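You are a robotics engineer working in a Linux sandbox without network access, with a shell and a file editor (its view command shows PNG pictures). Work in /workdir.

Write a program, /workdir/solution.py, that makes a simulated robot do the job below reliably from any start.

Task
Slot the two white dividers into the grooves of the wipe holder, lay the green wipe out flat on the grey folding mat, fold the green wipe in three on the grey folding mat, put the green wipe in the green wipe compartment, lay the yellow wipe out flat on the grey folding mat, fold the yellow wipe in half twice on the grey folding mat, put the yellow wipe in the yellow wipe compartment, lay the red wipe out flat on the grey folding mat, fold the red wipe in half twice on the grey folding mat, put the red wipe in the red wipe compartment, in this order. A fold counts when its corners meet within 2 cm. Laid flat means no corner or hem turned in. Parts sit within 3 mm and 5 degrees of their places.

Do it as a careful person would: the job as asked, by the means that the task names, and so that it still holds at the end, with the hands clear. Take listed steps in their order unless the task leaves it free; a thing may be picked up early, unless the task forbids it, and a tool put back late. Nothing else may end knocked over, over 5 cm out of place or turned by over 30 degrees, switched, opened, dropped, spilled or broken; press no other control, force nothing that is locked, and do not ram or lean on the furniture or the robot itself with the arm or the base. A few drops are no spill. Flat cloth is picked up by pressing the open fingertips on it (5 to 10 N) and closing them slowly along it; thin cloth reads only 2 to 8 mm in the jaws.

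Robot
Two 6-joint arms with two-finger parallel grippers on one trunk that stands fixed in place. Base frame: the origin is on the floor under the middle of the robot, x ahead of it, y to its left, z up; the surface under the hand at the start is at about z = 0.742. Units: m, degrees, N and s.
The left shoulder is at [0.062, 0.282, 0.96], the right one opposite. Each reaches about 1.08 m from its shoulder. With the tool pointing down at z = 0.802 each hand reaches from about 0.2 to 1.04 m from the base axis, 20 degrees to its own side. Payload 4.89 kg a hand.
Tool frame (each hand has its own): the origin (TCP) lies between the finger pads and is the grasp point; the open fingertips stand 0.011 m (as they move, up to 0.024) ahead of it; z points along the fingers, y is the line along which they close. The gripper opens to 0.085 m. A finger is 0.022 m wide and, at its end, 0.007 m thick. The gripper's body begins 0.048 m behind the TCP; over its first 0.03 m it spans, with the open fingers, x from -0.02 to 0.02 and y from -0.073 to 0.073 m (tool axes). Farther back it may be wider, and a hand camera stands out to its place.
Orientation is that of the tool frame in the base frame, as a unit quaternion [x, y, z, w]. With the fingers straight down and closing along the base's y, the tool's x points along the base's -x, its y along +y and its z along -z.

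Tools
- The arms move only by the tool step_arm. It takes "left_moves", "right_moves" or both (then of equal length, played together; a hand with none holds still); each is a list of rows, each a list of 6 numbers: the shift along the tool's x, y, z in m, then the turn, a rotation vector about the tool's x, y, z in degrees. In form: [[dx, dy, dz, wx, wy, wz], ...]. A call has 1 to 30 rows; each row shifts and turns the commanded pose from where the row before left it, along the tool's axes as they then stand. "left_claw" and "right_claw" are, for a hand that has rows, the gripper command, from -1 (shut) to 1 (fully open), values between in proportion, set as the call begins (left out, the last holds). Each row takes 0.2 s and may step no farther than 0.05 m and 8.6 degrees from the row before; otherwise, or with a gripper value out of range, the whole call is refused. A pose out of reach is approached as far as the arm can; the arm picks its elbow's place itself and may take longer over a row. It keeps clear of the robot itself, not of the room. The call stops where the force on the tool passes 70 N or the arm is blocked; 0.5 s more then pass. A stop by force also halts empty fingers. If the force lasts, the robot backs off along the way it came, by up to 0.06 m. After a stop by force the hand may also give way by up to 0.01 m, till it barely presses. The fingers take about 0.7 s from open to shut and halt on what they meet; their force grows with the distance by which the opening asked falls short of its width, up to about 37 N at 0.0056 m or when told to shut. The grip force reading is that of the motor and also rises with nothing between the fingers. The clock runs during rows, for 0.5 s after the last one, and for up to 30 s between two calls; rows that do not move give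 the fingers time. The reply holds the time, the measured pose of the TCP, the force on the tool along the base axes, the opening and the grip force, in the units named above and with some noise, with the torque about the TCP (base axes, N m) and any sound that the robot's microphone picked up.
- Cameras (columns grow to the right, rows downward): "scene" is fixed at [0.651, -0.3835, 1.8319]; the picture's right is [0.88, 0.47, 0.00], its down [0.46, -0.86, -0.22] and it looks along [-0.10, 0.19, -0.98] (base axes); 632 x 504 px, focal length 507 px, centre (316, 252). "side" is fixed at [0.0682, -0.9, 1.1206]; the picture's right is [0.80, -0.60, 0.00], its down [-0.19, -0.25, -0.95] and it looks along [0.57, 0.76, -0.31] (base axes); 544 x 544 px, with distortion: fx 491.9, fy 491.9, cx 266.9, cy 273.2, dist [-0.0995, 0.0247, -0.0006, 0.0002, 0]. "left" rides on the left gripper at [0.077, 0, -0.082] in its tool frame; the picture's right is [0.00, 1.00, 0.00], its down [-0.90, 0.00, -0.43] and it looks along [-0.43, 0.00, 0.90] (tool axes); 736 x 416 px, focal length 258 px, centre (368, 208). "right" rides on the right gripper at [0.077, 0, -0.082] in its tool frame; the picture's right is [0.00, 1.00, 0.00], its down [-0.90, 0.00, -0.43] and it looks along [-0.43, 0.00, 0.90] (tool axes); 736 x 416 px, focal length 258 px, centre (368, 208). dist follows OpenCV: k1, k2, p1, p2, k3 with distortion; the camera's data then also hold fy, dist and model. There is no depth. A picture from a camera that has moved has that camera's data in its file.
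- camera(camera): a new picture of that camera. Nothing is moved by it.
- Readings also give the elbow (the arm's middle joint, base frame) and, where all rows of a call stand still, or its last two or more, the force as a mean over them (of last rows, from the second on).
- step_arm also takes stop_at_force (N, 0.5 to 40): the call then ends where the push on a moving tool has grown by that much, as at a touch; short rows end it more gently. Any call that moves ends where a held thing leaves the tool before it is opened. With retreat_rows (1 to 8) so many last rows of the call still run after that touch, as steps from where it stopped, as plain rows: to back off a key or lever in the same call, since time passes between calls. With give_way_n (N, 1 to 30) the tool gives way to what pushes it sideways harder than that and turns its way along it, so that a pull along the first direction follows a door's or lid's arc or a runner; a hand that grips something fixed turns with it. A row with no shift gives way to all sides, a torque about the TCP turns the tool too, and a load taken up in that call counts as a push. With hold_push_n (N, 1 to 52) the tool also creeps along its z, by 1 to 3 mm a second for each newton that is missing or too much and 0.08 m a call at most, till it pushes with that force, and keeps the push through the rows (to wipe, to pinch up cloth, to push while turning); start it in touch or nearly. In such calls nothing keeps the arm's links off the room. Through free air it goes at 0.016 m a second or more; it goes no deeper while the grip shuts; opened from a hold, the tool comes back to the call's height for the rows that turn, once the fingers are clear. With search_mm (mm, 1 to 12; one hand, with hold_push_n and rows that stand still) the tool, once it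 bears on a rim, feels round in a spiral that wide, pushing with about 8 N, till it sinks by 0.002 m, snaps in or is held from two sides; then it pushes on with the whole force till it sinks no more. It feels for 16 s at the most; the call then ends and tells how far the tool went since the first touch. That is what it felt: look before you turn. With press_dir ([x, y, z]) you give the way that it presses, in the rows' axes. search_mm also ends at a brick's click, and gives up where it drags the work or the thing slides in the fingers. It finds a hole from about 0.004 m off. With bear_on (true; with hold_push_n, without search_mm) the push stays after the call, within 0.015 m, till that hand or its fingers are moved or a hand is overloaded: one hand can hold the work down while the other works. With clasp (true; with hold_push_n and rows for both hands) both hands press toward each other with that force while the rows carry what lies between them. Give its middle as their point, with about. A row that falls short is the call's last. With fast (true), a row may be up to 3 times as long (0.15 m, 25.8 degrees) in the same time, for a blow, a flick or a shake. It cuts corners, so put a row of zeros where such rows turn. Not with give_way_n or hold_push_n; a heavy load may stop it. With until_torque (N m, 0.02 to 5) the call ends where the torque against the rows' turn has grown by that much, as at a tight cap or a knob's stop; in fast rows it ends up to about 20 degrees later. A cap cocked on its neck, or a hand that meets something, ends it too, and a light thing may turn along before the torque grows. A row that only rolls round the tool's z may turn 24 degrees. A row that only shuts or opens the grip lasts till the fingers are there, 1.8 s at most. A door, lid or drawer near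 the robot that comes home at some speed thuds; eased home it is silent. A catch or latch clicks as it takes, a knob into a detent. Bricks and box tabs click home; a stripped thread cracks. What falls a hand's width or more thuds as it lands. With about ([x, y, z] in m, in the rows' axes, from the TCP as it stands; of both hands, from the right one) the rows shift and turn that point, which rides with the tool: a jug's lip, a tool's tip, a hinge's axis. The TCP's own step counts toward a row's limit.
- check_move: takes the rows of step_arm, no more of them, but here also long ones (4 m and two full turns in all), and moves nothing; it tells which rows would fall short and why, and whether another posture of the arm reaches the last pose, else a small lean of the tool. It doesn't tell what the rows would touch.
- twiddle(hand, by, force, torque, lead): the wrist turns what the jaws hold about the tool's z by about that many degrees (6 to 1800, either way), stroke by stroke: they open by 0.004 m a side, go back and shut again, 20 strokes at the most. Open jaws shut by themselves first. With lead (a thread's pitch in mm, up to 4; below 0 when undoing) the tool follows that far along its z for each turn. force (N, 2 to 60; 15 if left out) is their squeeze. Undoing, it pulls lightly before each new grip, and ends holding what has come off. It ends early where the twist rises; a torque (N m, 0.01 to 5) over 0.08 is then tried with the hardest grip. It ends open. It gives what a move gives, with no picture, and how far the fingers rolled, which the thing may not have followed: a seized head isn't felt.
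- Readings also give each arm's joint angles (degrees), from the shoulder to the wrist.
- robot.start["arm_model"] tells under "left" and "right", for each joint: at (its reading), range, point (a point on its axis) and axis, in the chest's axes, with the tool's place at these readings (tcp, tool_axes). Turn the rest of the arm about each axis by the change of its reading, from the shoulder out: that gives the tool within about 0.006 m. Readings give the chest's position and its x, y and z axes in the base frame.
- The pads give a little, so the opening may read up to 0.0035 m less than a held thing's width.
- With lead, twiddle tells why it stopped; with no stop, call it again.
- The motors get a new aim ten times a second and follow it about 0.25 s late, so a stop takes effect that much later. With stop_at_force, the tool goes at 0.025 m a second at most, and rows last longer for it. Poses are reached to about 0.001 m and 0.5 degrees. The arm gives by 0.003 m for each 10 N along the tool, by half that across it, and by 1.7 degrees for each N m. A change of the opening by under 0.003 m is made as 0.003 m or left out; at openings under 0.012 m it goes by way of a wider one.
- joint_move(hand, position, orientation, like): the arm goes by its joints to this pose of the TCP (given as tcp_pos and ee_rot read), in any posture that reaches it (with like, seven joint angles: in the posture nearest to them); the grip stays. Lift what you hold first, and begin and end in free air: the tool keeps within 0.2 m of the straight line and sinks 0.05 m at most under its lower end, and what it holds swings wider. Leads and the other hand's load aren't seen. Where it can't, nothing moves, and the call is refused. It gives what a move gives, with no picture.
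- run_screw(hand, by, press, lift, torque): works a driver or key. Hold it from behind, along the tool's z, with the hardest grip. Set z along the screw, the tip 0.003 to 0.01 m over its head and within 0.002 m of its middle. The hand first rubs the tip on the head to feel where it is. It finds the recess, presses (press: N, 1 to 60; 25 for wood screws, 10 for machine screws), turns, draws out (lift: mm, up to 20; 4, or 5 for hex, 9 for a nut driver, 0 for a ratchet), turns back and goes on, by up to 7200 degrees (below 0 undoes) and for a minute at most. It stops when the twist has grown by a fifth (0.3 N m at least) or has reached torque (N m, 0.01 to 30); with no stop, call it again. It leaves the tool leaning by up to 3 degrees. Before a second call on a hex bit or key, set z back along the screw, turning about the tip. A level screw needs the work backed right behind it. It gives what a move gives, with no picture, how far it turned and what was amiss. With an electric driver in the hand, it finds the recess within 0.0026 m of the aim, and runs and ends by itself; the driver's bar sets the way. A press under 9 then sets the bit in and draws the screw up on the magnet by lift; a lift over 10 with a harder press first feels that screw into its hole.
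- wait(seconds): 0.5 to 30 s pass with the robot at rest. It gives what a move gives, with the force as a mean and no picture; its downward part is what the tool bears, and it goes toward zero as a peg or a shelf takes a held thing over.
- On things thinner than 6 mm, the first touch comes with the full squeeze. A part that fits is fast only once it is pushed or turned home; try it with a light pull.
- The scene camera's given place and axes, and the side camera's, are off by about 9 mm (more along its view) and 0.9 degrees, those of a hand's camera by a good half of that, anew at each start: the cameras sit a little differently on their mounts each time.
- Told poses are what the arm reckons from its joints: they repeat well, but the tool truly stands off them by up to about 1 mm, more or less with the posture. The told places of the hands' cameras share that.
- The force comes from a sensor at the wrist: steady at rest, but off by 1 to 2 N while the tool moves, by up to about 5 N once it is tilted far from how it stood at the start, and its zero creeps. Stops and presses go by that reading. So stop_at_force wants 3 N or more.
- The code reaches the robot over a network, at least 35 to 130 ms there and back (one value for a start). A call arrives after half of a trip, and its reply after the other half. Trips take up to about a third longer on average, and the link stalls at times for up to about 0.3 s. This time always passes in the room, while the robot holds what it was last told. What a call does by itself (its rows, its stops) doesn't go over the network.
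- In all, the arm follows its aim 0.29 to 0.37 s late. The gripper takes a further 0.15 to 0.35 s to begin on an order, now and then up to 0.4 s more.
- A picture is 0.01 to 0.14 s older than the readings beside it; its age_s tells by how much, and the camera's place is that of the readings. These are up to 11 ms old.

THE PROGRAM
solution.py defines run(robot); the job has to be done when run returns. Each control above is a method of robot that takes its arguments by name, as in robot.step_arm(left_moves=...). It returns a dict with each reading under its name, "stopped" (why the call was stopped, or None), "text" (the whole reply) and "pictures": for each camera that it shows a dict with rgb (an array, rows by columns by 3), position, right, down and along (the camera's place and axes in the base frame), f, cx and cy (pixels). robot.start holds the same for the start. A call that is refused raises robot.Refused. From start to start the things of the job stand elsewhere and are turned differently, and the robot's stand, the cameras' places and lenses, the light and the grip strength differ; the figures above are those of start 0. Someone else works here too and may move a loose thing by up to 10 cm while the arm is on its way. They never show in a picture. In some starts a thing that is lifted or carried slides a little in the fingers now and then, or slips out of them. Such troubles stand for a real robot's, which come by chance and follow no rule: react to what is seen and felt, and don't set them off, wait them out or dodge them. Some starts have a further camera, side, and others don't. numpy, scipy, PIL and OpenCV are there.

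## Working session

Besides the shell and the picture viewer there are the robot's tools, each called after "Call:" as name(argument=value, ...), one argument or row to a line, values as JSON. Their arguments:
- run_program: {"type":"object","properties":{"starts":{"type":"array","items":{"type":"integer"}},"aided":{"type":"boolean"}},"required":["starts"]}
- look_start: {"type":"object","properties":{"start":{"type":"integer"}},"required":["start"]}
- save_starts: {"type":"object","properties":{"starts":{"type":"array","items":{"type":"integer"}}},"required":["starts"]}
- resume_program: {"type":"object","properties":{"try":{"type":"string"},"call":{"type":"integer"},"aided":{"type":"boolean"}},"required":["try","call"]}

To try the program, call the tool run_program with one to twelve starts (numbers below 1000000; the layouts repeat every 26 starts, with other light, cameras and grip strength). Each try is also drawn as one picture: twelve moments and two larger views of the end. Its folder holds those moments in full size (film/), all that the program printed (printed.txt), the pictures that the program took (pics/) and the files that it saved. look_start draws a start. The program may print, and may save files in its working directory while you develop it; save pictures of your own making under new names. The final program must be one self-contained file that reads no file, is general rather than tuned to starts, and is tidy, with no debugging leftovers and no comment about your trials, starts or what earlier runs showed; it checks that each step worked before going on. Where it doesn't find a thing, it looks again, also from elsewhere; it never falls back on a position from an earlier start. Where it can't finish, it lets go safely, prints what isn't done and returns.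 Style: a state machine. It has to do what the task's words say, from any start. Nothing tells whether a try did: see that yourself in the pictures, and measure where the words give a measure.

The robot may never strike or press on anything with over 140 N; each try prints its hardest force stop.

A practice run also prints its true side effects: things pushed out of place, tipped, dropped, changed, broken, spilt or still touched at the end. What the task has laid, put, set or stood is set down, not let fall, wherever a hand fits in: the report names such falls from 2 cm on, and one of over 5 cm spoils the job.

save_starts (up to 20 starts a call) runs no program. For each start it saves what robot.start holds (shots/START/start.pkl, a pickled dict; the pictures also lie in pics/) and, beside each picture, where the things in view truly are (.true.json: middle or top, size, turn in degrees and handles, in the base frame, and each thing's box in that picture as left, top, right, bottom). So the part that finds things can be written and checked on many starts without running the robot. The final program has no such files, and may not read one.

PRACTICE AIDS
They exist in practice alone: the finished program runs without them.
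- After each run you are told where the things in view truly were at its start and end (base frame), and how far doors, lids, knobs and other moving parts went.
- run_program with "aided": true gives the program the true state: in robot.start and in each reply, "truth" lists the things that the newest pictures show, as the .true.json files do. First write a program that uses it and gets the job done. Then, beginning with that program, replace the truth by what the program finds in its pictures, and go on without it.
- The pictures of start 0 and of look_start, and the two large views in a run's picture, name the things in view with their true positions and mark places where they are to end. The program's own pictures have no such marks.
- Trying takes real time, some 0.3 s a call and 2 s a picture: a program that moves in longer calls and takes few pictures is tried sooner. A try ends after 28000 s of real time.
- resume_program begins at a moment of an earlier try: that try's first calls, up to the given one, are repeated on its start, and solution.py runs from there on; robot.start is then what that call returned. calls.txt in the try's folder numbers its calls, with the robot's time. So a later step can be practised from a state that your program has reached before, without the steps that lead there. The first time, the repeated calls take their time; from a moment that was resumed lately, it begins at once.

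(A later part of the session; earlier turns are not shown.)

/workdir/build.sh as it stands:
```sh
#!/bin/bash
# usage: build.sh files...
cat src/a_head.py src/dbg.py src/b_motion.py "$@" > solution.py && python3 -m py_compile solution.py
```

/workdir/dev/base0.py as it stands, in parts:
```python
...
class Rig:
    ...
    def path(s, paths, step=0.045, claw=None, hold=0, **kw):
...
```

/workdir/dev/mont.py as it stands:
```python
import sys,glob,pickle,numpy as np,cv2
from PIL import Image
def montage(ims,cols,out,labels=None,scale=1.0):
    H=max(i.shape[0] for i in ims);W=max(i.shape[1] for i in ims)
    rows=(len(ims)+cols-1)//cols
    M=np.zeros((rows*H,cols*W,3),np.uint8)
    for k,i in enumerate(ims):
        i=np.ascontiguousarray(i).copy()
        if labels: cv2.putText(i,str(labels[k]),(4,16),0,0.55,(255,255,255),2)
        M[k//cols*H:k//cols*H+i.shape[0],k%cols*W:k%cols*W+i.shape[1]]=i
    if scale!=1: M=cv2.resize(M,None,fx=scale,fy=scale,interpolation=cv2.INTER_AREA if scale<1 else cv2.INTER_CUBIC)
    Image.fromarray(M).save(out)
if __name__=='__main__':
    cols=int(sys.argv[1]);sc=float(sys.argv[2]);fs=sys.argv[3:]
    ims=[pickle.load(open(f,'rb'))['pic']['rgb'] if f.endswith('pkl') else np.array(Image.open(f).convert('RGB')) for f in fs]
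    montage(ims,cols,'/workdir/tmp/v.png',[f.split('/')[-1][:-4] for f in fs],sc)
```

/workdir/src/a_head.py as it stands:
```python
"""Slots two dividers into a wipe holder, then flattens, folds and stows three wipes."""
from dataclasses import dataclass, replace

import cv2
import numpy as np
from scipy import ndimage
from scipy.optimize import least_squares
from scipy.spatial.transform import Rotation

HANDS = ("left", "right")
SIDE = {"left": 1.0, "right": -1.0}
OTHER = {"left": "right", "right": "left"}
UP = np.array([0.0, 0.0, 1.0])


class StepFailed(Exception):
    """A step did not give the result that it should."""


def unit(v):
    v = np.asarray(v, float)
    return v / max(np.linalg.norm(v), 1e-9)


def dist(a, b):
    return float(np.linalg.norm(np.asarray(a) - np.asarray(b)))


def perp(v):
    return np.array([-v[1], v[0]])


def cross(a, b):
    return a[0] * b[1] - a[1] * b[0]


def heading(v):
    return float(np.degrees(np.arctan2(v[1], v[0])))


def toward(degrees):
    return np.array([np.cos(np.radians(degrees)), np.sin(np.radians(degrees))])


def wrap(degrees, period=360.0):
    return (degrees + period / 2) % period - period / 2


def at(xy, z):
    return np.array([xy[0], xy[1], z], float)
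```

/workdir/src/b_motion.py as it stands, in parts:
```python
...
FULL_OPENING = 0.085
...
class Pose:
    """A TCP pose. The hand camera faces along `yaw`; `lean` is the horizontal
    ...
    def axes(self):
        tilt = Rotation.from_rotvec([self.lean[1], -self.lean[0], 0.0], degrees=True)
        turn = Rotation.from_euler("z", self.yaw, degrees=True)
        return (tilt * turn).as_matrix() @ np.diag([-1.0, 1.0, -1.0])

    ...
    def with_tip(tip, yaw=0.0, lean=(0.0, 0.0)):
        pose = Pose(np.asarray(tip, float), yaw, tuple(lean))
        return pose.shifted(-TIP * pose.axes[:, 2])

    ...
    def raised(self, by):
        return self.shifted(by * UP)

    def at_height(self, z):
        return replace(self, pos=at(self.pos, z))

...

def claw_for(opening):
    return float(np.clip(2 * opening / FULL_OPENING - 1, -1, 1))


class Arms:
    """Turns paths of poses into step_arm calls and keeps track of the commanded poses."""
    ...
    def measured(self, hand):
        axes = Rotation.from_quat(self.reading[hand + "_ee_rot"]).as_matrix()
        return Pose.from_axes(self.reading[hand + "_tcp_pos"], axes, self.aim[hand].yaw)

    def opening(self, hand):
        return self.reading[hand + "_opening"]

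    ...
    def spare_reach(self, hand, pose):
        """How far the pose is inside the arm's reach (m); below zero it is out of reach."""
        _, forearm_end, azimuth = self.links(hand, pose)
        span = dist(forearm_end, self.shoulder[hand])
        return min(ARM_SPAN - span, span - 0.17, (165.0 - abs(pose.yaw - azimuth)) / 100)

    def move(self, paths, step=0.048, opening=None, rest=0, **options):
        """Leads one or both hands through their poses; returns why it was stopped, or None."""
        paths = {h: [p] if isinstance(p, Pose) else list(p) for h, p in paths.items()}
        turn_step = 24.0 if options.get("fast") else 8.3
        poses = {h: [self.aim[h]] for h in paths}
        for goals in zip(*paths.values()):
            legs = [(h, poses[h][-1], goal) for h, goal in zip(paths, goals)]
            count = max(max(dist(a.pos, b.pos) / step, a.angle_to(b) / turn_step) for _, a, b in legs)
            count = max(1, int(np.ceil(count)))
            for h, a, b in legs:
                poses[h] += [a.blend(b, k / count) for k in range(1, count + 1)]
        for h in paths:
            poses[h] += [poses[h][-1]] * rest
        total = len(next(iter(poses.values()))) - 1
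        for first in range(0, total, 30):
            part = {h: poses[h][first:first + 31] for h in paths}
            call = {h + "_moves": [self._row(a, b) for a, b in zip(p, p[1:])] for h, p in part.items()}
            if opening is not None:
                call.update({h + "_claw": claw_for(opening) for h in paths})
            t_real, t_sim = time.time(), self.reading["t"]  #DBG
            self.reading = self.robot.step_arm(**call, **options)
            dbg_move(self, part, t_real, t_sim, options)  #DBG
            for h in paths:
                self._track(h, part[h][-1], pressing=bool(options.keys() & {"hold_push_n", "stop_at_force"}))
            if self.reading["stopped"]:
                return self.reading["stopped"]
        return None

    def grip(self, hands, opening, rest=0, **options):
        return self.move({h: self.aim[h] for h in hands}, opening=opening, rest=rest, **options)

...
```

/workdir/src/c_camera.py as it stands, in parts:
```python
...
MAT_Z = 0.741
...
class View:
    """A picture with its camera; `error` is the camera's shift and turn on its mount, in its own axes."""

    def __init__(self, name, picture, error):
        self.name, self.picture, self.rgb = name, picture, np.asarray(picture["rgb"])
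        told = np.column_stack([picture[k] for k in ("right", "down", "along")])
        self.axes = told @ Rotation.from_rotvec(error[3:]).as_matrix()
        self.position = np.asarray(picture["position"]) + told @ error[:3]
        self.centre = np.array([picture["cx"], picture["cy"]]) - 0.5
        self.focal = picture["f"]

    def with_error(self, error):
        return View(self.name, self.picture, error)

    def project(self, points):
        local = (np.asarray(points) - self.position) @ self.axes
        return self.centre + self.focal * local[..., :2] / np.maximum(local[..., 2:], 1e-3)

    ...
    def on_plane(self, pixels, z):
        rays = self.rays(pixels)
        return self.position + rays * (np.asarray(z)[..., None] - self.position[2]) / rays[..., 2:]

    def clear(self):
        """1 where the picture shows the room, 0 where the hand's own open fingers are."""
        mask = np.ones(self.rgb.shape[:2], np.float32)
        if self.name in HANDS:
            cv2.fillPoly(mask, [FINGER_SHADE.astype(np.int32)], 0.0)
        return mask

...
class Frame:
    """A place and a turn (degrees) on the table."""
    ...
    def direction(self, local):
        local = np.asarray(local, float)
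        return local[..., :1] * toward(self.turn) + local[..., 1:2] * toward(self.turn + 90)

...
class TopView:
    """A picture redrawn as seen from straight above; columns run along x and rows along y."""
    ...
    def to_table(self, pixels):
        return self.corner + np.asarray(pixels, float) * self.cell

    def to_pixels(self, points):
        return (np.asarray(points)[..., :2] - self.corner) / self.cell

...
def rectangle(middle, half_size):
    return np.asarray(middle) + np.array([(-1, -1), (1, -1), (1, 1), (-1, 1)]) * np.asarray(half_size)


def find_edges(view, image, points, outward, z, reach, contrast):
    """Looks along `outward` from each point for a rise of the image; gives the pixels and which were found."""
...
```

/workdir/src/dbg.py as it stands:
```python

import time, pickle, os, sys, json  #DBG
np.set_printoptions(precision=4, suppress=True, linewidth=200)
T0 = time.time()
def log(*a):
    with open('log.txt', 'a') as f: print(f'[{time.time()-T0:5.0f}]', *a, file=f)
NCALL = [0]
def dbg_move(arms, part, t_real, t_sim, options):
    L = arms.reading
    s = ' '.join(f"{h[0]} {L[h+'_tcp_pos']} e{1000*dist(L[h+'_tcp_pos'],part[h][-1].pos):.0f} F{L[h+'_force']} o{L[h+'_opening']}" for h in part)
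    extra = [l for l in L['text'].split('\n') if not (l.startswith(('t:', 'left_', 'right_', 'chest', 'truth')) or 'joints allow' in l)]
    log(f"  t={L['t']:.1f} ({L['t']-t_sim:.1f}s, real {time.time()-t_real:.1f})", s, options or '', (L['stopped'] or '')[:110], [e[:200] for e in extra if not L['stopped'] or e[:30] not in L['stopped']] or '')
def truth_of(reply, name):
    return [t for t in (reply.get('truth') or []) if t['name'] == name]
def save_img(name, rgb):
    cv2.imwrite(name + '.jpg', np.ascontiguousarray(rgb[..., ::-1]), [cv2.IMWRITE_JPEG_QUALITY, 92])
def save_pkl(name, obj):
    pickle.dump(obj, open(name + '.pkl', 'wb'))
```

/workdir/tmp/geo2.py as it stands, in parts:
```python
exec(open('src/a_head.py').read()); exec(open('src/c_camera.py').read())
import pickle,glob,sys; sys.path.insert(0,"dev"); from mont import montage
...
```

View /workdir/tmp/v.png

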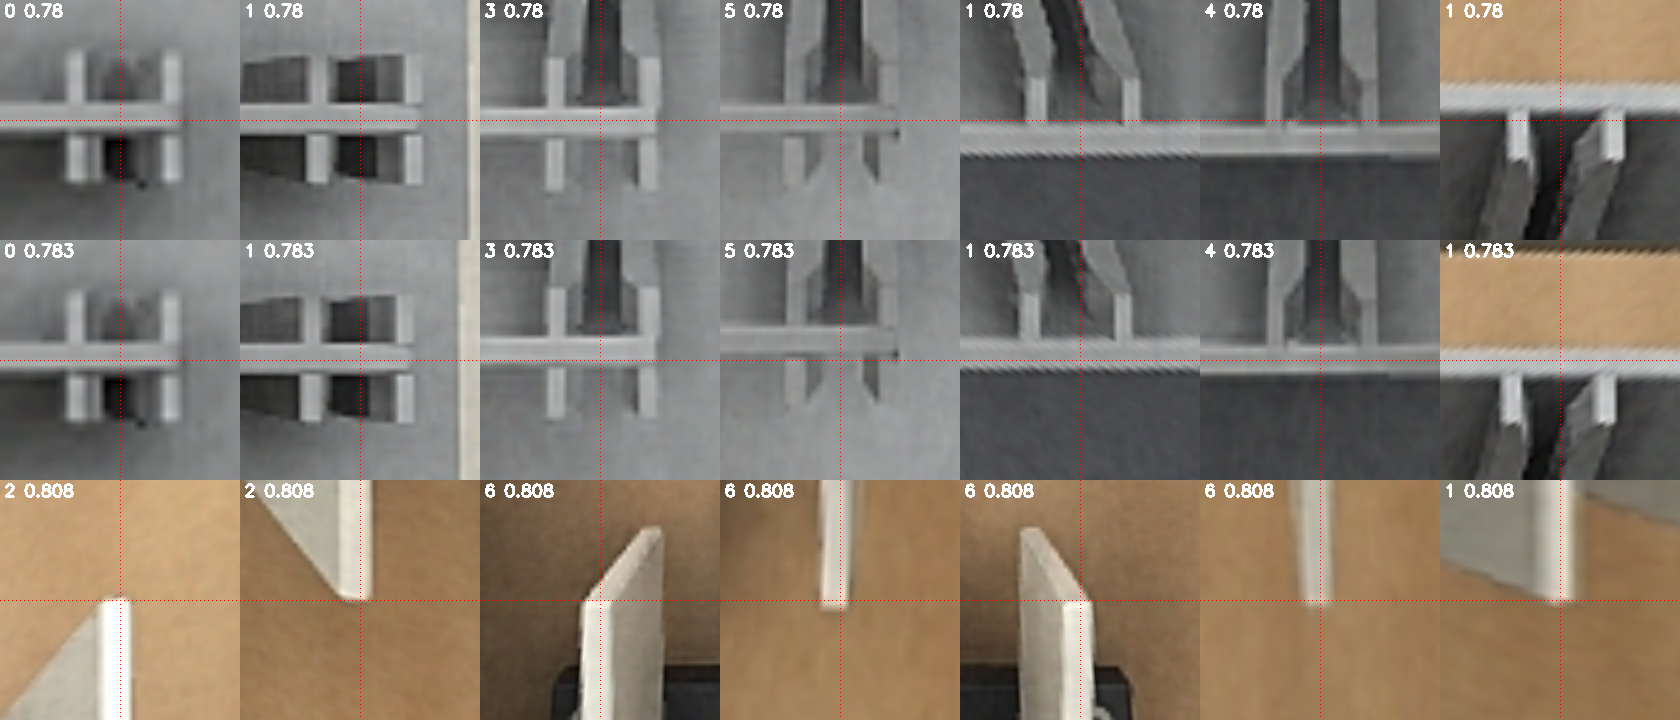

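```bash
cd /workdir; python3 - <<'E'
import re
s=open('src/c_camera.py').read()
s=s.replace('''    """A picture with its camera; `error` is the camera's shift and turn on its mount, in its own axes."""
''','''    """A picture with its camera. `error` holds the camera's shift and turn on its mount,
    in its own axes, and the share by which its focal length is off."""
''')
s=s.replace("Rotation.from_rotvec(error[3:])","Rotation.from_rotvec(error[3:6])").replace('self.focal = picture["f"]','self.focal = picture["f"] * (1 + error[6])')
open('src/c_camera.py','w').write(s)
E
cat > src/d_survey.py <<'E'

# ---------------------------------------------------------------- the holder and the mat

# The holder's frame has its origin where the line of the grooves crosses the middle wall.
FLOOR_Z = 0.7445
RIM_Z = 0.780
LABELS = {"red": (-0.091, -0.086), "yellow": (-0.091, 0.086), "green": (0.071, 0.0)}
LABEL_HALF = (0.030, 0.055)
HOLDER_MIDDLE = (-0.020, 0.0)
HOLDER_HALF = (0.159, 0.174)
MAT_HALF = (0.170, 0.185)
HUES = {"red": (-25.0, 17.0), "yellow": (38.0, 70.0), "green": (80.0, 175.0), "wood": (19.0, 38.0)}
CAMERA_DOUBT = {"scene": [0.007] * 3 + [0.012] * 3 + [0.01], "hand": [0.003] * 3 + [0.006] * 3 + [0.008]}


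def hue_and_saturation(rgb):
    hsv = cv2.cvtColor(np.asarray(rgb, np.float32), cv2.COLOR_RGB2HSV)
    return wrap(hsv[..., 0]), hsv[..., 1]


def colour_mask(rgb, colour, least_saturation=0.24):
    hue, saturation = hue_and_saturation(rgb)
    low, high = HUES[colour]
    return (hue > low) & (hue < high) & (saturation > least_saturation) & (rgb.max(axis=-1) > 12)


def disc(radius):
    return cv2.getStructuringElement(cv2.MORPH_ELLIPSE, (2 * int(radius) + 1,) * 2)


def opened(mask, radius):
    return cv2.morphologyEx(mask.astype(np.uint8), cv2.MORPH_OPEN, disc(radius)) > 0


def closed(mask, radius):
    return cv2.morphologyEx(mask.astype(np.uint8), cv2.MORPH_CLOSE, disc(radius)) > 0


def grown(mask, radius):
    return cv2.dilate(mask.astype(np.uint8), disc(radius)) > 0


def outlines(mask):
    found, _ = cv2.findContours(mask.astype(np.uint8), cv2.RETR_EXTERNAL, cv2.CHAIN_APPROX_NONE)
    return sorted((c[:, 0].astype(np.float32) for c in found), key=cv2.contourArea, reverse=True)


def filled(outline, shape):
    return cv2.fillPoly(np.zeros(shape, np.uint8), [np.round(outline).astype(np.int32)], 1) > 0


def whole_table(view, z=MAT_Z, cell=0.002):
    return TopView(view, (0.7, 0.0), 0.8, z, cell)


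def find_holder(view):
    """The holder, from at least two of its coloured labels on their white sheets; or None."""
    top = whole_table(view, FLOOR_Z)
    _, saturation = hue_and_saturation(top.rgb)
    pale = (saturation < 0.25) & (top.rgb.min(axis=2) > 1.15 * np.median(top.rgb.mean(axis=2)[top.seen]))
    seen = {}
    for colour in LABELS:
        for outline in outlines(closed(opened(colour_mask(top.rgb, colour, 0.3), 1), 2))[:8]:
            middle, size, _ = cv2.minAreaRect(outline)
            label = filled(outline, pale.shape)
            fits = np.allclose(sorted(size), 2 * np.array(LABEL_HALF) / top.cell, rtol=0.2)
            if fits and pale[grown(label, 4) & ~grown(label, 2)].mean() > 0.5:
                seen[colour] = top.to_table(middle)
    if len(seen) < 2:
        return None
    model, found = np.array([LABELS[c] for c in seen]), np.array(list(seen.values()))
    a, b = model - model.mean(axis=0), found - found.mean(axis=0)
    turn = np.degrees(np.arctan2(cross(a.T, b.T).sum(), (a * b).sum()))
    holder = Frame(found.mean(axis=0) - Frame(np.zeros(2), turn).direction(model.mean(axis=0)), turn)
    return holder if np.abs(holder.place(model) - found).max() < 0.012 else None


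def find_mat(view):
    """The mat, as a dark grey rectangle with wood round it; or None."""
    top = whole_table(view, cell=0.005)
    _, saturation = hue_and_saturation(top.rgb)
    wood = colour_mask(top.rgb, "wood", 0.3) & top.seen
    if not wood.any():
        return None
    grey = (saturation < 0.25) & (top.rgb.max(axis=2) < 0.85 * np.median(top.rgb.max(axis=2)[wood])) & top.seen
    offsets = np.dstack(np.meshgrid(*[np.arange(-56, 57) * top.cell] * 2))
    best, mat = 1.25, None
    for turn in np.arange(-90.0, 90.0, 3.0):
        beyond = (np.abs(Frame(np.zeros(2), turn).local(offsets)) - MAT_HALF).max(axis=-1)
        inside, ring = (beyond < 0) & (beyond > -0.04), (beyond > 0) & (beyond < 0.012)
        score = (cv2.filter2D(grey.astype(np.float32), -1, inside / inside.sum())
                 + cv2.filter2D(wood.astype(np.float32), -1, ring / ring.sum()))
        _, peak, _, place = cv2.minMaxLoc(score)
        if peak > best:
            best, mat = peak, Frame(top.to_table(place), turn)
    return mat


class Marks:
    """Points along the edges of rectangles that lie at one height in a thing's own frame."""

    def __init__(self, middles, half_size, z, spacing, shade, contrast):
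        points, outward = [], []
        for middle in middles:
            corners = rectangle(middle, half_size)
            for a, b in zip(corners, np.roll(corners, -1, axis=0)):
                shares = np.linspace(0.08, 0.92, max(3, int(dist(a, b) / spacing)))
                points += [a + t * (b - a) for t in shares]
                outward += [-perp(unit(b - a))] * len(shares)
        self.points, self.outward = np.array(points), np.array(outward)
        self.z, self.shade, self.contrast = z, shade, contrast

    def misfit(self, view, frame, pixels, found):
        local = frame.local(view.on_plane(pixels[found], self.z))
        return ((local - self.points[found]) * self.outward[found]).sum(axis=1)

    def trace(self, view, frame, reaches=(0.014, 0.007, 0.004)):
        """Draws the frame onto the edges in the picture: the frame, the edge pixels, which were found."""
        image = self.shade(view.rgb.astype(np.float32))
        for reach in reaches:
            pixels, found = find_edges(view, image, frame.place(self.points), frame.direction(self.outward),
                                       self.z, reach, self.contrast)
            start = np.array([*frame.origin, frame.turn])

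            def residuals(x):
                stay = (x - start) / [0.02, 0.02, 5.0]
                return np.r_[self.misfit(view, Frame(x[:2], x[2]), pixels, found) / (reach / 5), stay]

            x = least_squares(residuals, start, loss="cauchy", x_scale=[1e-3, 1e-3, 0.3]).x
            frame = Frame(x[:2], x[2])
        return frame, pixels, found


HOLDER_MARKS = Marks(LABELS.values(), LABEL_HALF, FLOOR_Z, 0.008, lambda rgb: rgb.min(axis=2), 25)
MAT_MARKS = Marks([(0.0, 0.0)], MAT_HALF, MAT_Z, 0.015, lambda rgb: rgb[..., 0] - rgb[..., 2], 15)


def adjust(sightings, holder, mat):
    """Fits the holder, the mat and the cameras' errors to all edges seen.
    A sighting is (view, marks, pixels, found). Also gives the typical misfit."""
    cameras = sorted({view.name for view, *_ in sightings})
    doubt = np.concatenate([CAMERA_DOUBT["hand" if c in HANDS else "scene"] for c in cameras])

    def unpack(x):
        errors = {c: x[6 + 7 * k:13 + 7 * k] for k, c in enumerate(cameras)}
        return {HOLDER_MARKS: Frame(x[:2], x[2]), MAT_MARKS: Frame(x[3:5], x[5])}, errors

    def misfits(x):
        frames, errors = unpack(x)
        return np.concatenate([marks.misfit(view.with_error(errors[view.name]), frames[marks], pixels, found)
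                               for view, marks, pixels, found in sightings])

    x = np.r_[holder.origin, holder.turn, mat.origin, mat.turn, np.zeros(len(doubt))]
    scale = np.r_[[1e-3, 1e-3, 0.3] * 2, doubt]
    for noise in (0.004, 0.0007):
        x = least_squares(lambda x: np.r_[misfits(x) / noise, x[6:] / doubt], x, loss="soft_l1", x_scale=scale).x
    frames, errors = unpack(x)
    return frames[HOLDER_MARKS], frames[MAT_MARKS], errors, float(np.median(np.abs(misfits(x))))

E
cat > dev/load.py <<'E'
import sys,pickle,glob,json,os
sys.path.insert(0,'/workdir/dev')
from mont import montage
for f in ['a_head','dbg']+[os.path.basename(p)[:-3] for p in sorted(glob.glob('/workdir/src/[b-z]_*.py'))]:
    exec(compile(open(f'/workdir/src/{f}.py').read(),f,'exec'))
def log(*a): print(*a)
def start_truth(i):
    T={}
    for c in ('scene','left','right'):
        for t in json.load(open(f'/workdir/shots/{i}/pics/000_{c}.true.json'))['things']: T.setdefault(t['name'],t)
    return T
E
cat > tmp/t1.py <<'E'
exec(open('/workdir/dev/load.py').read())
for i in range(26):
    s=pickle.load(open(f'shots/{i}/start.pkl','rb')); T=start_truth(i)
    v=View('scene',s['pictures']['scene'],np.zeros(7)); t=time.time()
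    H=find_holder(v); M=find_mat(v)
    m=np.array(T['grey folding mat']['top'][:2]); h=m+[0.035,-0.368]
    f=lambda F,t: None if F is None else ((1000*(F.origin-t)).round(0).tolist(),round(float(F.turn),1))
    print(i,f(H,h),f(M,m), f(H and HOLDER_MARKS.trace(v,H)[0],h),f(M and MAT_MARKS.trace(v,M)[0],m),round(time.time()-t,1))
E
python3 tmp/t1.py
```

```text
0 ([3.0, -0.0], -0.1) ([2.0, -0.0], 0.0) ([3.0, -0.0], 0.2) ([2.0, 0.0], 0.2) 0.8
1 ([-2.0, -1.0], -1.0) ([7.0, 5.0], 0.0) ([-2.0, -1.0], -1.4) ([6.0, 1.0], -1.3) 0.7
2 ([9.0, -9.0], 0.2) ([7.0, -5.0], 0.0) ([8.0, -9.0], 0.4) ([6.0, -9.0], 0.4) 0.8
3 ([13.0, -3.0], 1.2) ([7.0, -0.0], 0.0) ([13.0, -3.0], 1.1) ([7.0, -6.0], 1.1) 0.8
4 ([12.0, -12.0], -0.5) ([12.0, -10.0], 0.0) ([12.0, -12.0], -0.4) ([15.0, -9.0], -0.3) 0.7
5 ([18.0, -7.0], -0.2) ([22.0, -5.0], 0.0) ([18.0, -7.0], -0.2) ([20.0, -6.0], -0.2) 0.7
6 ([-8.0, -22.0], 0.2) ([-8.0, -15.0], 0.0) ([-9.0, -21.0], 0.2) ([-7.0, -14.0], 0.2) 0.8
7 ([-12.0, 11.0], 0.7) ([-18.0, 10.0], 0.0) ([-12.0, 11.0], 0.7) ([-16.0, 10.0], 0.5) 0.7
8 ([-11.0, 2.0], -0.3) ([-8.0, 5.0], 0.0) ([-11.0, 2.0], -0.6) ([-9.0, -3.0], -0.0) 0.8
9 ([25.0, 1.0], -0.3) ([27.0, 5.0], 0.0) ([25.0, 2.0], -0.3) ([25.0, 1.0], -0.1) 0.8
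10 ([-1.0, -0.0], -0.4) ([2.0, -0.0], 0.0) ([-0.0, -0.0], -0.4) ([3.0, -5.0], -0.3) 0.7
11 ([-5.0, -2.0], -0.1) ([-8.0, -0.0], 0.0) ([-5.0, -1.0], 0.1) ([-5.0, -2.0], 0.1) 0.7
12 ([-9.0, 11.0], 0.2) ([-8.0, 10.0], 0.0) ([-9.0, 11.0], 0.0) ([-9.0, 11.0], -0.0) 0.8
13 ([-2.0, -9.0], 0.4) ([-3.0, -5.0], 0.0) ([-3.0, -8.0], 0.2) ([-2.0, -14.0], 0.3) 0.7
14 ([1.0, -11.0], 0.1) ([-3.0, -5.0], 0.0) ([1.0, -11.0], 0.4) ([-1.0, -9.0], 0.3) 0.8
15 ([5.0, 10.0], -0.5) ([7.0, 10.0], 0.0) ([4.0, 10.0], -0.5) ([7.0, 11.0], -0.5) 0.8
16 ([-9.0, -11.0], -0.1) ([-8.0, -15.0], 0.0) ([-9.0, -10.0], 0.0) ([-11.0, -17.0], -0.1) 0.8
17 ([7.0, 8.0], -0.1) ([7.0, 10.0], 0.0) ([8.0, 8.0], 0.0) ([7.0, 6.0], -0.0) 0.7
18 ([-1.0, 31.0], -0.4) ([2.0, 30.0], 0.0) ([-0.0, 31.0], -0.6) ([3.0, 29.0], -0.4) 0.8
19 ([-6.0, 10.0], 0.1) ([-8.0, 10.0], 0.0) ([-6.0, 11.0], 0.2) ([-7.0, 10.0], -0.0) 0.7
20 ([8.0, 1.0], -0.7) ([12.0, -5.0], 0.0) ([8.0, 1.0], -0.4) ([8.0, -6.0], -0.2) 0.7
21 ([9.0, 2.0], 0.4) ([7.0, 5.0], 0.0) ([9.0, 2.0], 0.6) ([5.0, 2.0], 0.7) 0.8
22 ([1.0, 24.0], -0.3) ([2.0, 25.0], 0.0) ([2.0, 22.0], -0.3) ([4.0, 24.0], -0.3) 0.7
23 ([-7.0, 8.0], -1.0) ([-3.0, 10.0], 0.0) ([-7.0, 8.0], -1.1) ([1.0, 3.0], -0.9) 0.7
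24 ([15.0, -9.0], 0.4) ([17.0, -10.0], 0.0) ([15.0, -9.0], -0.0) ([13.0, -11.0], 0.1) 0.8
25 ([-26.0, -1.0], 0.3) ([-28.0, -0.0], 0.0) ([-25.0, -2.0], 0.1) ([-25.0, -2.0], 0.0) 0.8
```

```bash
cd /workdir; cat > tmp/t2.py <<'E'
exec(open('/workdir/dev/load.py').read())
ims=[];lab=[]
for i in (12,16,6,22):
    s=pickle.load(open(f'shots/{i}/start.pkl','rb')); T=start_truth(i)
    m=np.array(T['grey folding mat']['top'][:2])
    v=View('scene',s['pictures']['scene'],np.zeros(7))
    tv=TopView(v,m+[0,0.1],0.9,0.741,0.003); im=tv.rgb.astype(np.uint8).copy()
    for k in np.arange(-0.8,1.01,0.2):
        a=tv.to_pixels(m+k).astype(int); 
        cv2.line(im,(a[0],0),(a[0],600),(255,255,0),1); cv2.line(im,(0,a[1]),(600,a[1]),(255,255,0),1)
        cv2.putText(im,f'{k:.1f}',(a[0],590),0,0.4,(255,255,255)); cv2.putText(im,f'{k:.1f}',(0,a[1]),0,0.4,(255,255,255))
    ims.append(im); lab.append(i)
for i in (8,14): ims.append(pickle.load(open(f'shots/{i}/start.pkl','rb'))['pictures']['side']['rgb']); lab.append(i)
montage(ims,3,'tmp/v.png',lab,0.9)
E
python3 tmp/t2.py
```

```text
(no output)
```

View /workdir/tmp/v.png

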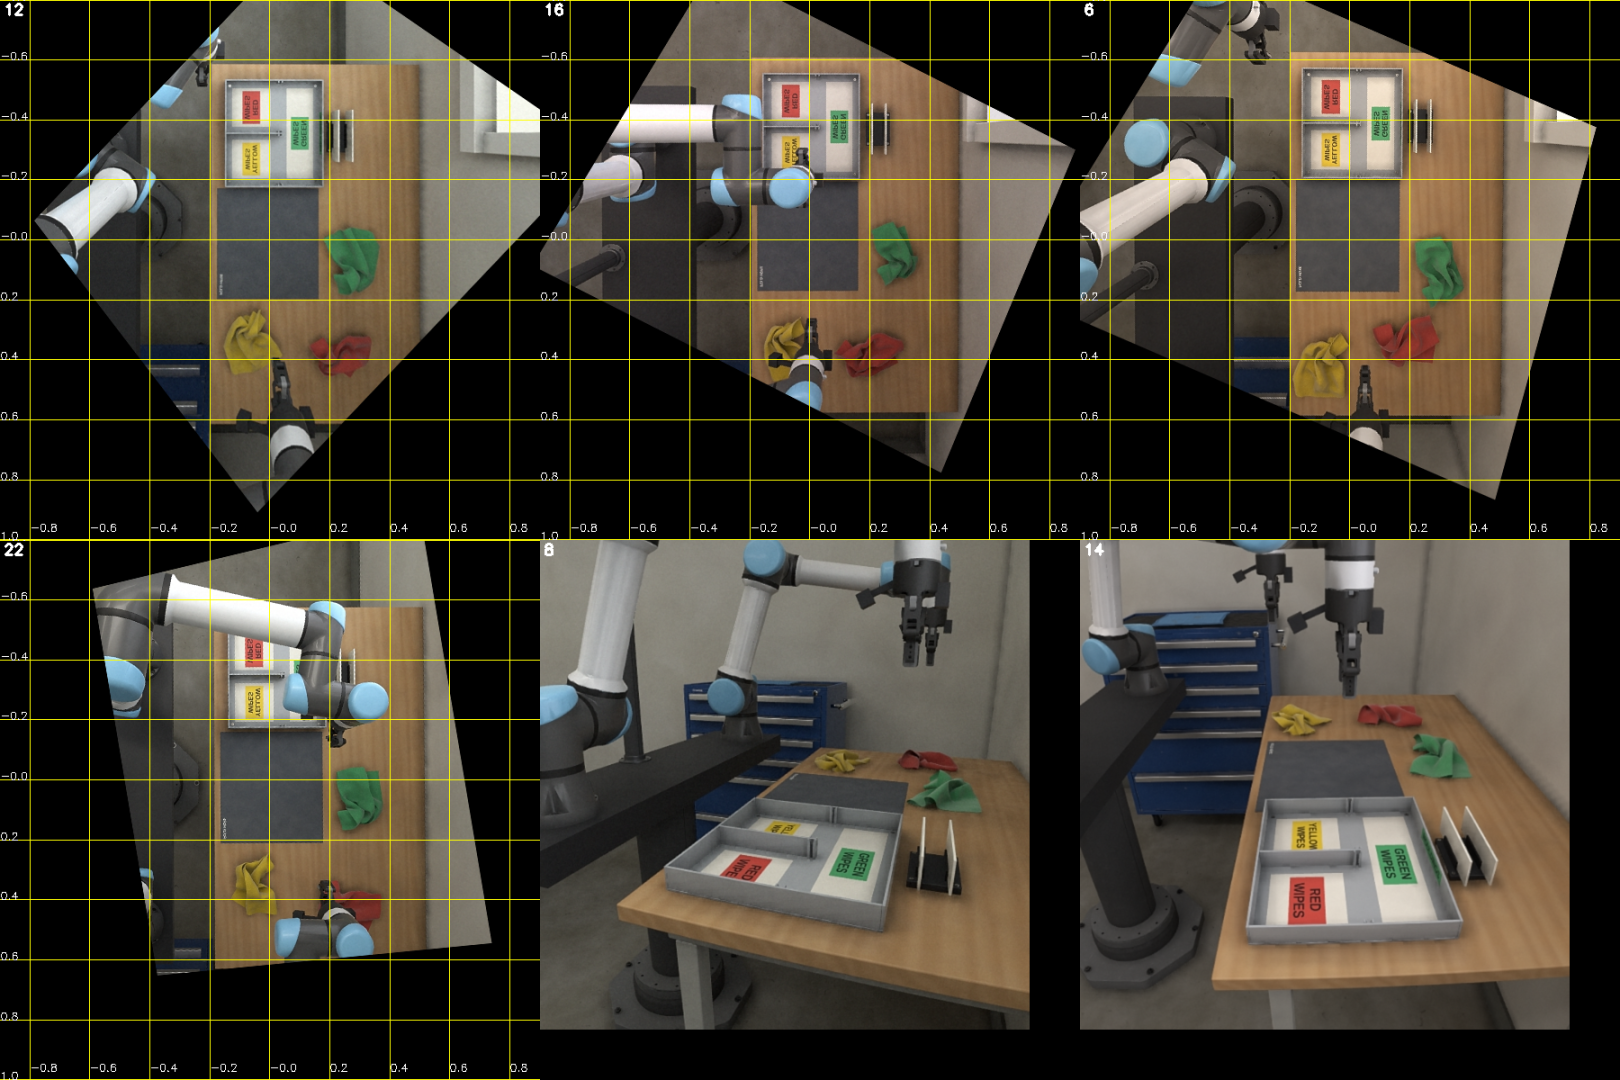

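```bash
cd /workdir; python3 - <<'E'
s=open('src/b_motion.py').read()
s=s.replace('''    def move(self, paths, step=0.048, opening=None, rest=0, **options):
        """Leads one or both hands through their poses; returns why it was stopped, or None."""
''','''    def within_reach(self, hand, pose, level=False, spare=0.012):
        """The pose, leaned outward about the fingertips as far as the reach asks for.
        With `level` it leans only about the closing line, so both fingertips stay equally high."""
        out = unit((pose.pos - self.shoulder[hand])[:2])
        if level:
            out = toward(pose.yaw) * np.sign(out @ toward(pose.yaw))
        tries = [Pose.with_tip(pose.tip, pose.yaw, np.asarray(pose.lean) + angle * out) for angle in range(0, 46, 3)]
        fitting = [p for p in tries if self.spare_reach(hand, p) >= spare]
        return fitting[0] if fitting else max(tries, key=lambda p: self.spare_reach(hand, p))

    def move(self, paths, step=0.048, opening=None, rest=0, ease=1, **options):
        """Leads one or both hands through their poses; returns why it was stopped, or None.
        `ease` spreads each change of speed over so many rows, which keeps a hanging cloth from swinging."""
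''')
s=s.replace('''        for h in paths:
            poses[h] += [poses[h][-1]] * rest
''','''        for h in paths:
            poses[h] = eased(poses[h], ease) + [poses[h][-1]] * rest
''')
s=s.replace('''def claw_for(''','''def eased(poses, rows):
    if rows == 1:
        return poses
    table = np.array([[*p.pos, p.yaw, *p.lean] for p in poses])
    table = np.pad(table, ((rows - 1, rows - 1), (0, 0)), mode="edge")
    means = np.lib.stride_tricks.sliding_window_view(table, rows, axis=0).mean(axis=-1)
    return [Pose(m[:3], m[3], tuple(m[4:])) for m in means]


def claw_for(''')
open('src/b_motion.py','w').write(s)
E
cat > src/e_cell.py <<'E'

# ---------------------------------------------------------------- the work cell

TRAVEL_Z = 0.90             # a TCP at this height clears everything on the table


class Cell:
    """The arms and the cameras, with what is known of the holder and the mat."""

    def __init__(self, robot):
        self.robot = robot
        self.arms = Arms(robot)
        self.errors = {name: np.zeros(7) for name in ("scene", *HANDS)}
        self.gains = {name: np.ones(3) for name in self.errors}
        self.holder = self.mat = None

    def look(self, camera):
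        reply = self.robot.camera(camera=camera)
        picture = dict(reply["pictures"][camera])
        picture["rgb"] = np.asarray(picture["rgb"], np.float32) * self.gains[camera].astype(np.float32)
        view = View(camera, picture, self.errors[camera])
        dbg_look(self, view, reply)  #DBG
        return view

    def travel(self, goals, opening=FULL_OPENING):
        """Takes empty hands to their goals, by way of a height that is clear."""
        arms = self.arms
        low = {h: arms.aim[h].raised(max(0.0, TRAVEL_Z - 0.04 - arms.aim[h].pos[2])) for h in goals}
        if any(dist(low[h].pos, arms.aim[h].pos) > 0.02 for h in goals):
            arms.move({h: arms.within_reach(h, low[h]) for h in goals}, step=0.1, fast=True)
        paths = {}
        for h, goal in goals.items():
            over = [p.at_height(max(p.pos[2], TRAVEL_Z)) for p in (arms.aim[h], goal)]
            paths[h] = [arms.within_reach(h, p) for p in over] + [goal]
        for _ in range(2):
            arms.move(paths, step=0.13, opening=opening, fast=True)
            if all(dist(arms.measured(h).pos, goals[h].pos) < 0.008 for h in goals):
                return
            paths = goals
        raise StepFailed("a hand did not get to its place")

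    def parked(self, hand):
        """A pose beside the mat, out of the other hand's way."""
        middle = self.mat.origin if self.mat else (0.55, 0.0)
        return Pose(np.array([0.48, middle[1] + SIDE[hand] * 0.42, 1.05]))

    def viewpoint(self, hand, target, height, yaw=0.0, z=MAT_Z):
        """The pose whose camera, `height` above the target, has it in the middle of its clear field."""
        shift = 0.077 - 0.19 * height
        pose = Pose(at(np.asarray(target)[:2] + shift * toward(yaw), z + height - 0.082), yaw)
        return self.arms.within_reach(hand, pose)

    def survey(self):
        """Finds the holder and the mat, and calibrates the cameras on their edges."""
        self.travel({h: self.parked(h) for h in HANDS})
        views = self._first_sight()
        holder, mat = self.holder, self.mat
        rounds = [(mat.origin, 0.45, 0.0, holder.place((-0.03, 0.0)), 0.36, 0.0),
                  (mat.place((0.0, -0.08)), 0.30, -80.0, holder.place((-0.01, -0.08)), 0.24, -90.0),
                  (mat.place((-0.04, 0.06)), 0.26, 60.0, holder.place((-0.01, -0.02)), 0.22, 90.0)]
        for left_target, left_height, left_yaw, right_target, right_height, right_yaw in rounds:
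            self.travel({"left": self.viewpoint("left", left_target, left_height, left_yaw),
                         "right": self.viewpoint("right", right_target, right_height, right_yaw)})
            views += [self.look(h) for h in HANDS]
        holder = find_holder(views[-5]) or holder
        mat = find_mat(views[-6]) or mat
        sightings = []
        for view in views:
            guesses = (self.holder, self.mat) if view.name == "scene" else (holder, mat)
            for marks, guess in zip((HOLDER_MARKS, MAT_MARKS), guesses):
                _, pixels, found = marks.trace(view, guess)
                if found.sum() >= 12:
                    sightings.append((view, marks, pixels, found))
        holder, mat, errors, misfit = adjust(sightings, holder, mat)
        log('survey', holder, mat, {k: (v * 1000).round(1).tolist() for k, v in errors.items()}, misfit, [(v.name[0], int(f.sum())) for v, _, _, f in sightings])  #DBG
        if misfit > 0.001 or not set(HANDS) <= set(errors):
            raise StepFailed("the pictures of the holder and the mat do not agree")
        self.holder, self.mat = holder, mat
        self.errors.update(errors)
        for name in self.gains:
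            self._balance([v.with_error(self.errors[name]) for v in views if v.name == name])

    def _first_sight(self):
        """A rough idea of the holder and the mat: from the scene camera, else from the hands'."""
        views = [self.look("scene")]
        self.holder, self.mat = find_holder(views[0]), find_mat(views[0])
        if self.holder and self.mat:
            return views
        for hand, y in (("right", -0.35), ("right", -0.1), ("left", 0.1), ("left", 0.35)):
            self.travel({hand: self.viewpoint(hand, (0.6, y), 0.5), OTHER[hand]: self.parked(OTHER[hand])})
            view = self.look(hand)
            self.holder, self.mat = self.holder or find_holder(view), self.mat or find_mat(view)
            if self.holder and self.mat:
                return []
        raise StepFailed("the holder or the mat was not found")

    def _balance(self, views):
        """Takes out a camera's colour cast, with the grey mat as the reference."""
        tops = [TopView(view, self.mat.origin, 0.15, cell=0.005) for view in views]
        grey = np.concatenate([top.rgb[top.seen] for top in tops] or [np.zeros((0, 3))])
        if len(grey) > 200:
            grey = np.median(grey, axis=0)
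            self.gains[views[0].name] *= grey.mean() / grey * MAT_TINT

E
sed -i 's/^MAT_HALF = (0.170, 0.185)/MAT_HALF = (0.170, 0.185)\nMAT_TINT = (0.975, 0.995, 1.03)/' src/d_survey.py
cat >> src/dbg.py <<'E'
TRUTH = {}
NLOOK = [0]
def dbg_look(cell, view, reply):
    NLOOK[0] += 1
    TRUTH.pop('white divider', None)
    for t in reply.get('truth') or []:
        if t['name'] == 'white divider': TRUTH.setdefault(t['name'], []).append(t)
        else: TRUTH[t['name']] = t
    pic = dict(view.picture); pic['rgb'] = np.asarray(reply['pictures'][view.name]['rgb'])
    save_pkl(f'look{NLOOK[0]:03d}_{view.name}', {'pic': pic, 'name': view.name, 'error': cell.errors[view.name], 'gains': cell.gains[view.name], 'truth': dict(TRUTH), 'mat': cell.mat and (cell.mat.origin, cell.mat.turn), 'holder': cell.holder and (cell.holder.origin, cell.holder.turn), 't': cell.arms.reading['t']})
    log('look', NLOOK[0], view.name)
def dbg_wipe(cell, colour, tag):
    t = TRUTH.get(colour + ' wipe')
    if t:
        c = np.array(t['own_corners'])
        log('TRUTH', tag, colour, 'open', t['lies_open'], 'top', t['top_z'], 'sides', [round(dist(c[i], c[(i+1) % 4]), 3) for i in range(4)], (c - at(cell.mat.origin, 0.741)).round(3).tolist())
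E
cat > src/f_dividers.py <<'E'

# ---------------------------------------------------------------- dividers

DIVIDER_LENGTH, DIVIDER_THICKNESS, DIVIDER_HEIGHT = 0.164, 0.004, 0.056
RACKED_TOP = 0.808
SEATED_TOP = 0.800
GRIP_DEPTH = 0.028          # fingertips below the divider's top edge
SLOTS = (0.086, -0.086)     # their middles along the line of the grooves


def whiteness(rgb):
    """High on white, low on wood, on black and on coloured things."""
    return 2 * rgb.min(axis=-1) - rgb.max(axis=-1)


def find_dividers(view, holder):
    """Frames (x along the length) of the top edges of the dividers that stand outside the holder."""
    top = whole_table(view, RACKED_TOP, 0.0015)
    ground = view.on_plane(view.project(top.grid), MAT_Z)
    wood = colour_mask(top.rgb, "wood", 0.3) & top.seen
    if not wood.any():
        return []
    on_table = filled(cv2.convexHull(np.argwhere(opened(wood, 3))[:, ::-1])[:, 0], wood.shape)
    tray = Frame(holder.place(HOLDER_MIDDLE), holder.turn)
    rim = view.on_plane(view.project(top.grid), RIM_Z)
    hidden = [np.all(np.abs(tray.local(p)) < np.add(HOLDER_HALF, 0.003), axis=-1) for p in (ground, rim)]
    level = 0.62 * np.median(top.rgb.max(axis=2)[wood])
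    white = (whiteness(top.rgb) > level) & top.seen & on_table & ~hidden[0] & ~hidden[1]
    frames = []
    for outline in outlines(closed(white, 1)):
        corners = top.to_table(cv2.boxPoints(cv2.minAreaRect(outline)))
        along, across = sorted((corners[1] - corners[0], corners[2] - corners[1]), key=np.linalg.norm, reverse=True)
        if 0.85 < np.linalg.norm(along) / DIVIDER_LENGTH < 1.25 and np.linalg.norm(across) < 0.04:
            middle = corners.mean(axis=0)
            away = unit(across) * np.sign(across @ (middle - view.position[:2]))
            middle = middle + away * max(0.0, np.linalg.norm(across) - DIVIDER_THICKNESS) / 2
            frames.append(Frame(middle, wrap(heading(along) - 90, 180) + 90))
    return frames


def trace_divider(view, frame, z):
    """The top edge of a divider, exactly, from a picture taken straight above it; or None."""
    image = whiteness(view.rgb)
    along = np.linspace(-0.065, 0.065, 27)
    for reach in (0.008, 0.003):
        sides = []
        for sign in (-1, 1):
            points = frame.place(np.c_[along, np.full_like(along, sign * DIVIDER_THICKNESS / 2)])
            inward = np.tile(frame.direction((0.0, -sign)), (len(along), 1))
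            pixels, found = find_edges(view, image, points, inward, z, reach, 25)
            sides.append((frame.local(view.on_plane(pixels, z)), found))
        found = sides[0][1] & sides[1][1]
        if found.sum() < 12:
            return None
        slope, offset = np.polyfit(*((sides[0][0] + sides[1][0])[found] / 2).T, 1)
        frame = Frame(frame.place((0.0, offset)), frame.turn + np.degrees(slope))
    ends = np.array([(-1.0, 0.0), (1.0, 0.0)])
    pixels, found = find_edges(view, image, frame.place(ends * DIVIDER_LENGTH / 2), frame.direction(-ends), z, 0.015, 25)
    ends = view.on_plane(pixels, z)[:, :2]
    log('trace_divider', frame, found, dist(*ends))  #DBG
    if not found.all() or abs(dist(*ends) - DIVIDER_LENGTH) > 0.006:
        return None
    return Frame(ends.mean(axis=0), frame.turn)


class Dividers:
    """Takes dividers from their rack and slots them into the holder, with the right hand."""
    HAND = "right"

    def __init__(self, cell):
        self.cell, self.arms = cell, cell.arms

    def slot(self, index):
        return Frame(self.cell.holder.place((0.0, SLOTS[index])), self.cell.holder.turn + 90)

    def look_down_on(self, frame, z):
        """A picture from straight above the length of a divider."""
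        pose = Pose(at(frame.place((0.040, 0.0)), z + 0.125), frame.turn)
        self.cell.travel({self.HAND: self.arms.within_reach(self.HAND, pose, level=True)})
        return self.cell.look(self.HAND)

    def locate(self):
        """The nearest divider that still stands in the rack."""
        cell, holder = self.cell, self.cell.holder
        for camera, target in (("right", (0.2, 0.0)), ("scene", None), ("right", (0.1, 0.25)), ("right", (0.0, -0.1))):
            pose = cell.parked("right") if target is None else cell.viewpoint("right", holder.place(target), 0.33, 90.0)
            cell.travel({"right": pose, "left": cell.parked("left")})
            frames = find_dividers(cell.look(camera), holder)
            log('dividers', frames)  #DBG
            for frame in sorted(frames, key=lambda f: dist(f.origin, holder.origin)):
                exact = trace_divider(self.look_down_on(frame, RACKED_TOP), frame, RACKED_TOP)
                if exact:
                    return exact
        raise StepFailed("no standing divider was found")

    def pick(self, frame):
        hand, arms = self.HAND, self.arms
        grasp = Pose.with_tip(at(frame.origin, RACKED_TOP - GRIP_DEPTH), frame.turn)
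        log('reach', arms.spare_reach(hand, grasp), arms.spare_reach(hand, grasp.raised(0.045)))  #DBG
        self.cell.travel({hand: grasp.raised(0.045)}, opening=0.026)
        if arms.move({hand: grasp}, stop_at_force=8):
            raise StepFailed("the fingers met something above the divider")
        arms.grip([hand], 0.0)
        arms.move({hand: grasp.raised(0.042)}, step=0.015)
        if not self.holding():
            raise StepFailed("the divider did not come up with the hand")

    def holding(self):
        return 0.001 < self.arms.opening(self.HAND) < 0.008

    def insert(self, index):
        hand, arms, slot = self.HAND, self.arms, self.slot(index)
        seated = Pose.with_tip(at(slot.origin, SEATED_TOP - GRIP_DEPTH), slot.turn)
        self.cell.look(hand)
        arms.move({hand: [seated.raised(0.050), seated.raised(0.042)]}, step=0.03, ease=2)
        self.cell.look(hand)
        arms.move({hand: seated.raised(-0.004)}, stop_at_force=8)
        arms.grip([hand], None, rest=3, hold_push_n=25)
        arms.grip([hand], 0.026)
        arms.move({hand: seated.raised(0.06)})
        log('seated', trace_divider(self.look_down_on(slot, SEATED_TOP), slot, SEATED_TOP), slot, TRUTH.get('white divider'))  #DBG

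E
cat > dev/e4.py <<'E'

def run(robot):
    cell = Cell(robot)
    cell.survey()
    log('TRUE mat', TRUTH['grey folding mat']['top'], TRUTH['green wipe compartment']['top'])
    d = Dividers(cell)
    for k in (0, 1):
        f = d.locate(); log('located', f, TRUTH.get('white divider'))
        d.pick(f); d.insert(k)
E
./build.sh src/[c-f]_*.py dev/e4.py
```

```text
(no output)
```

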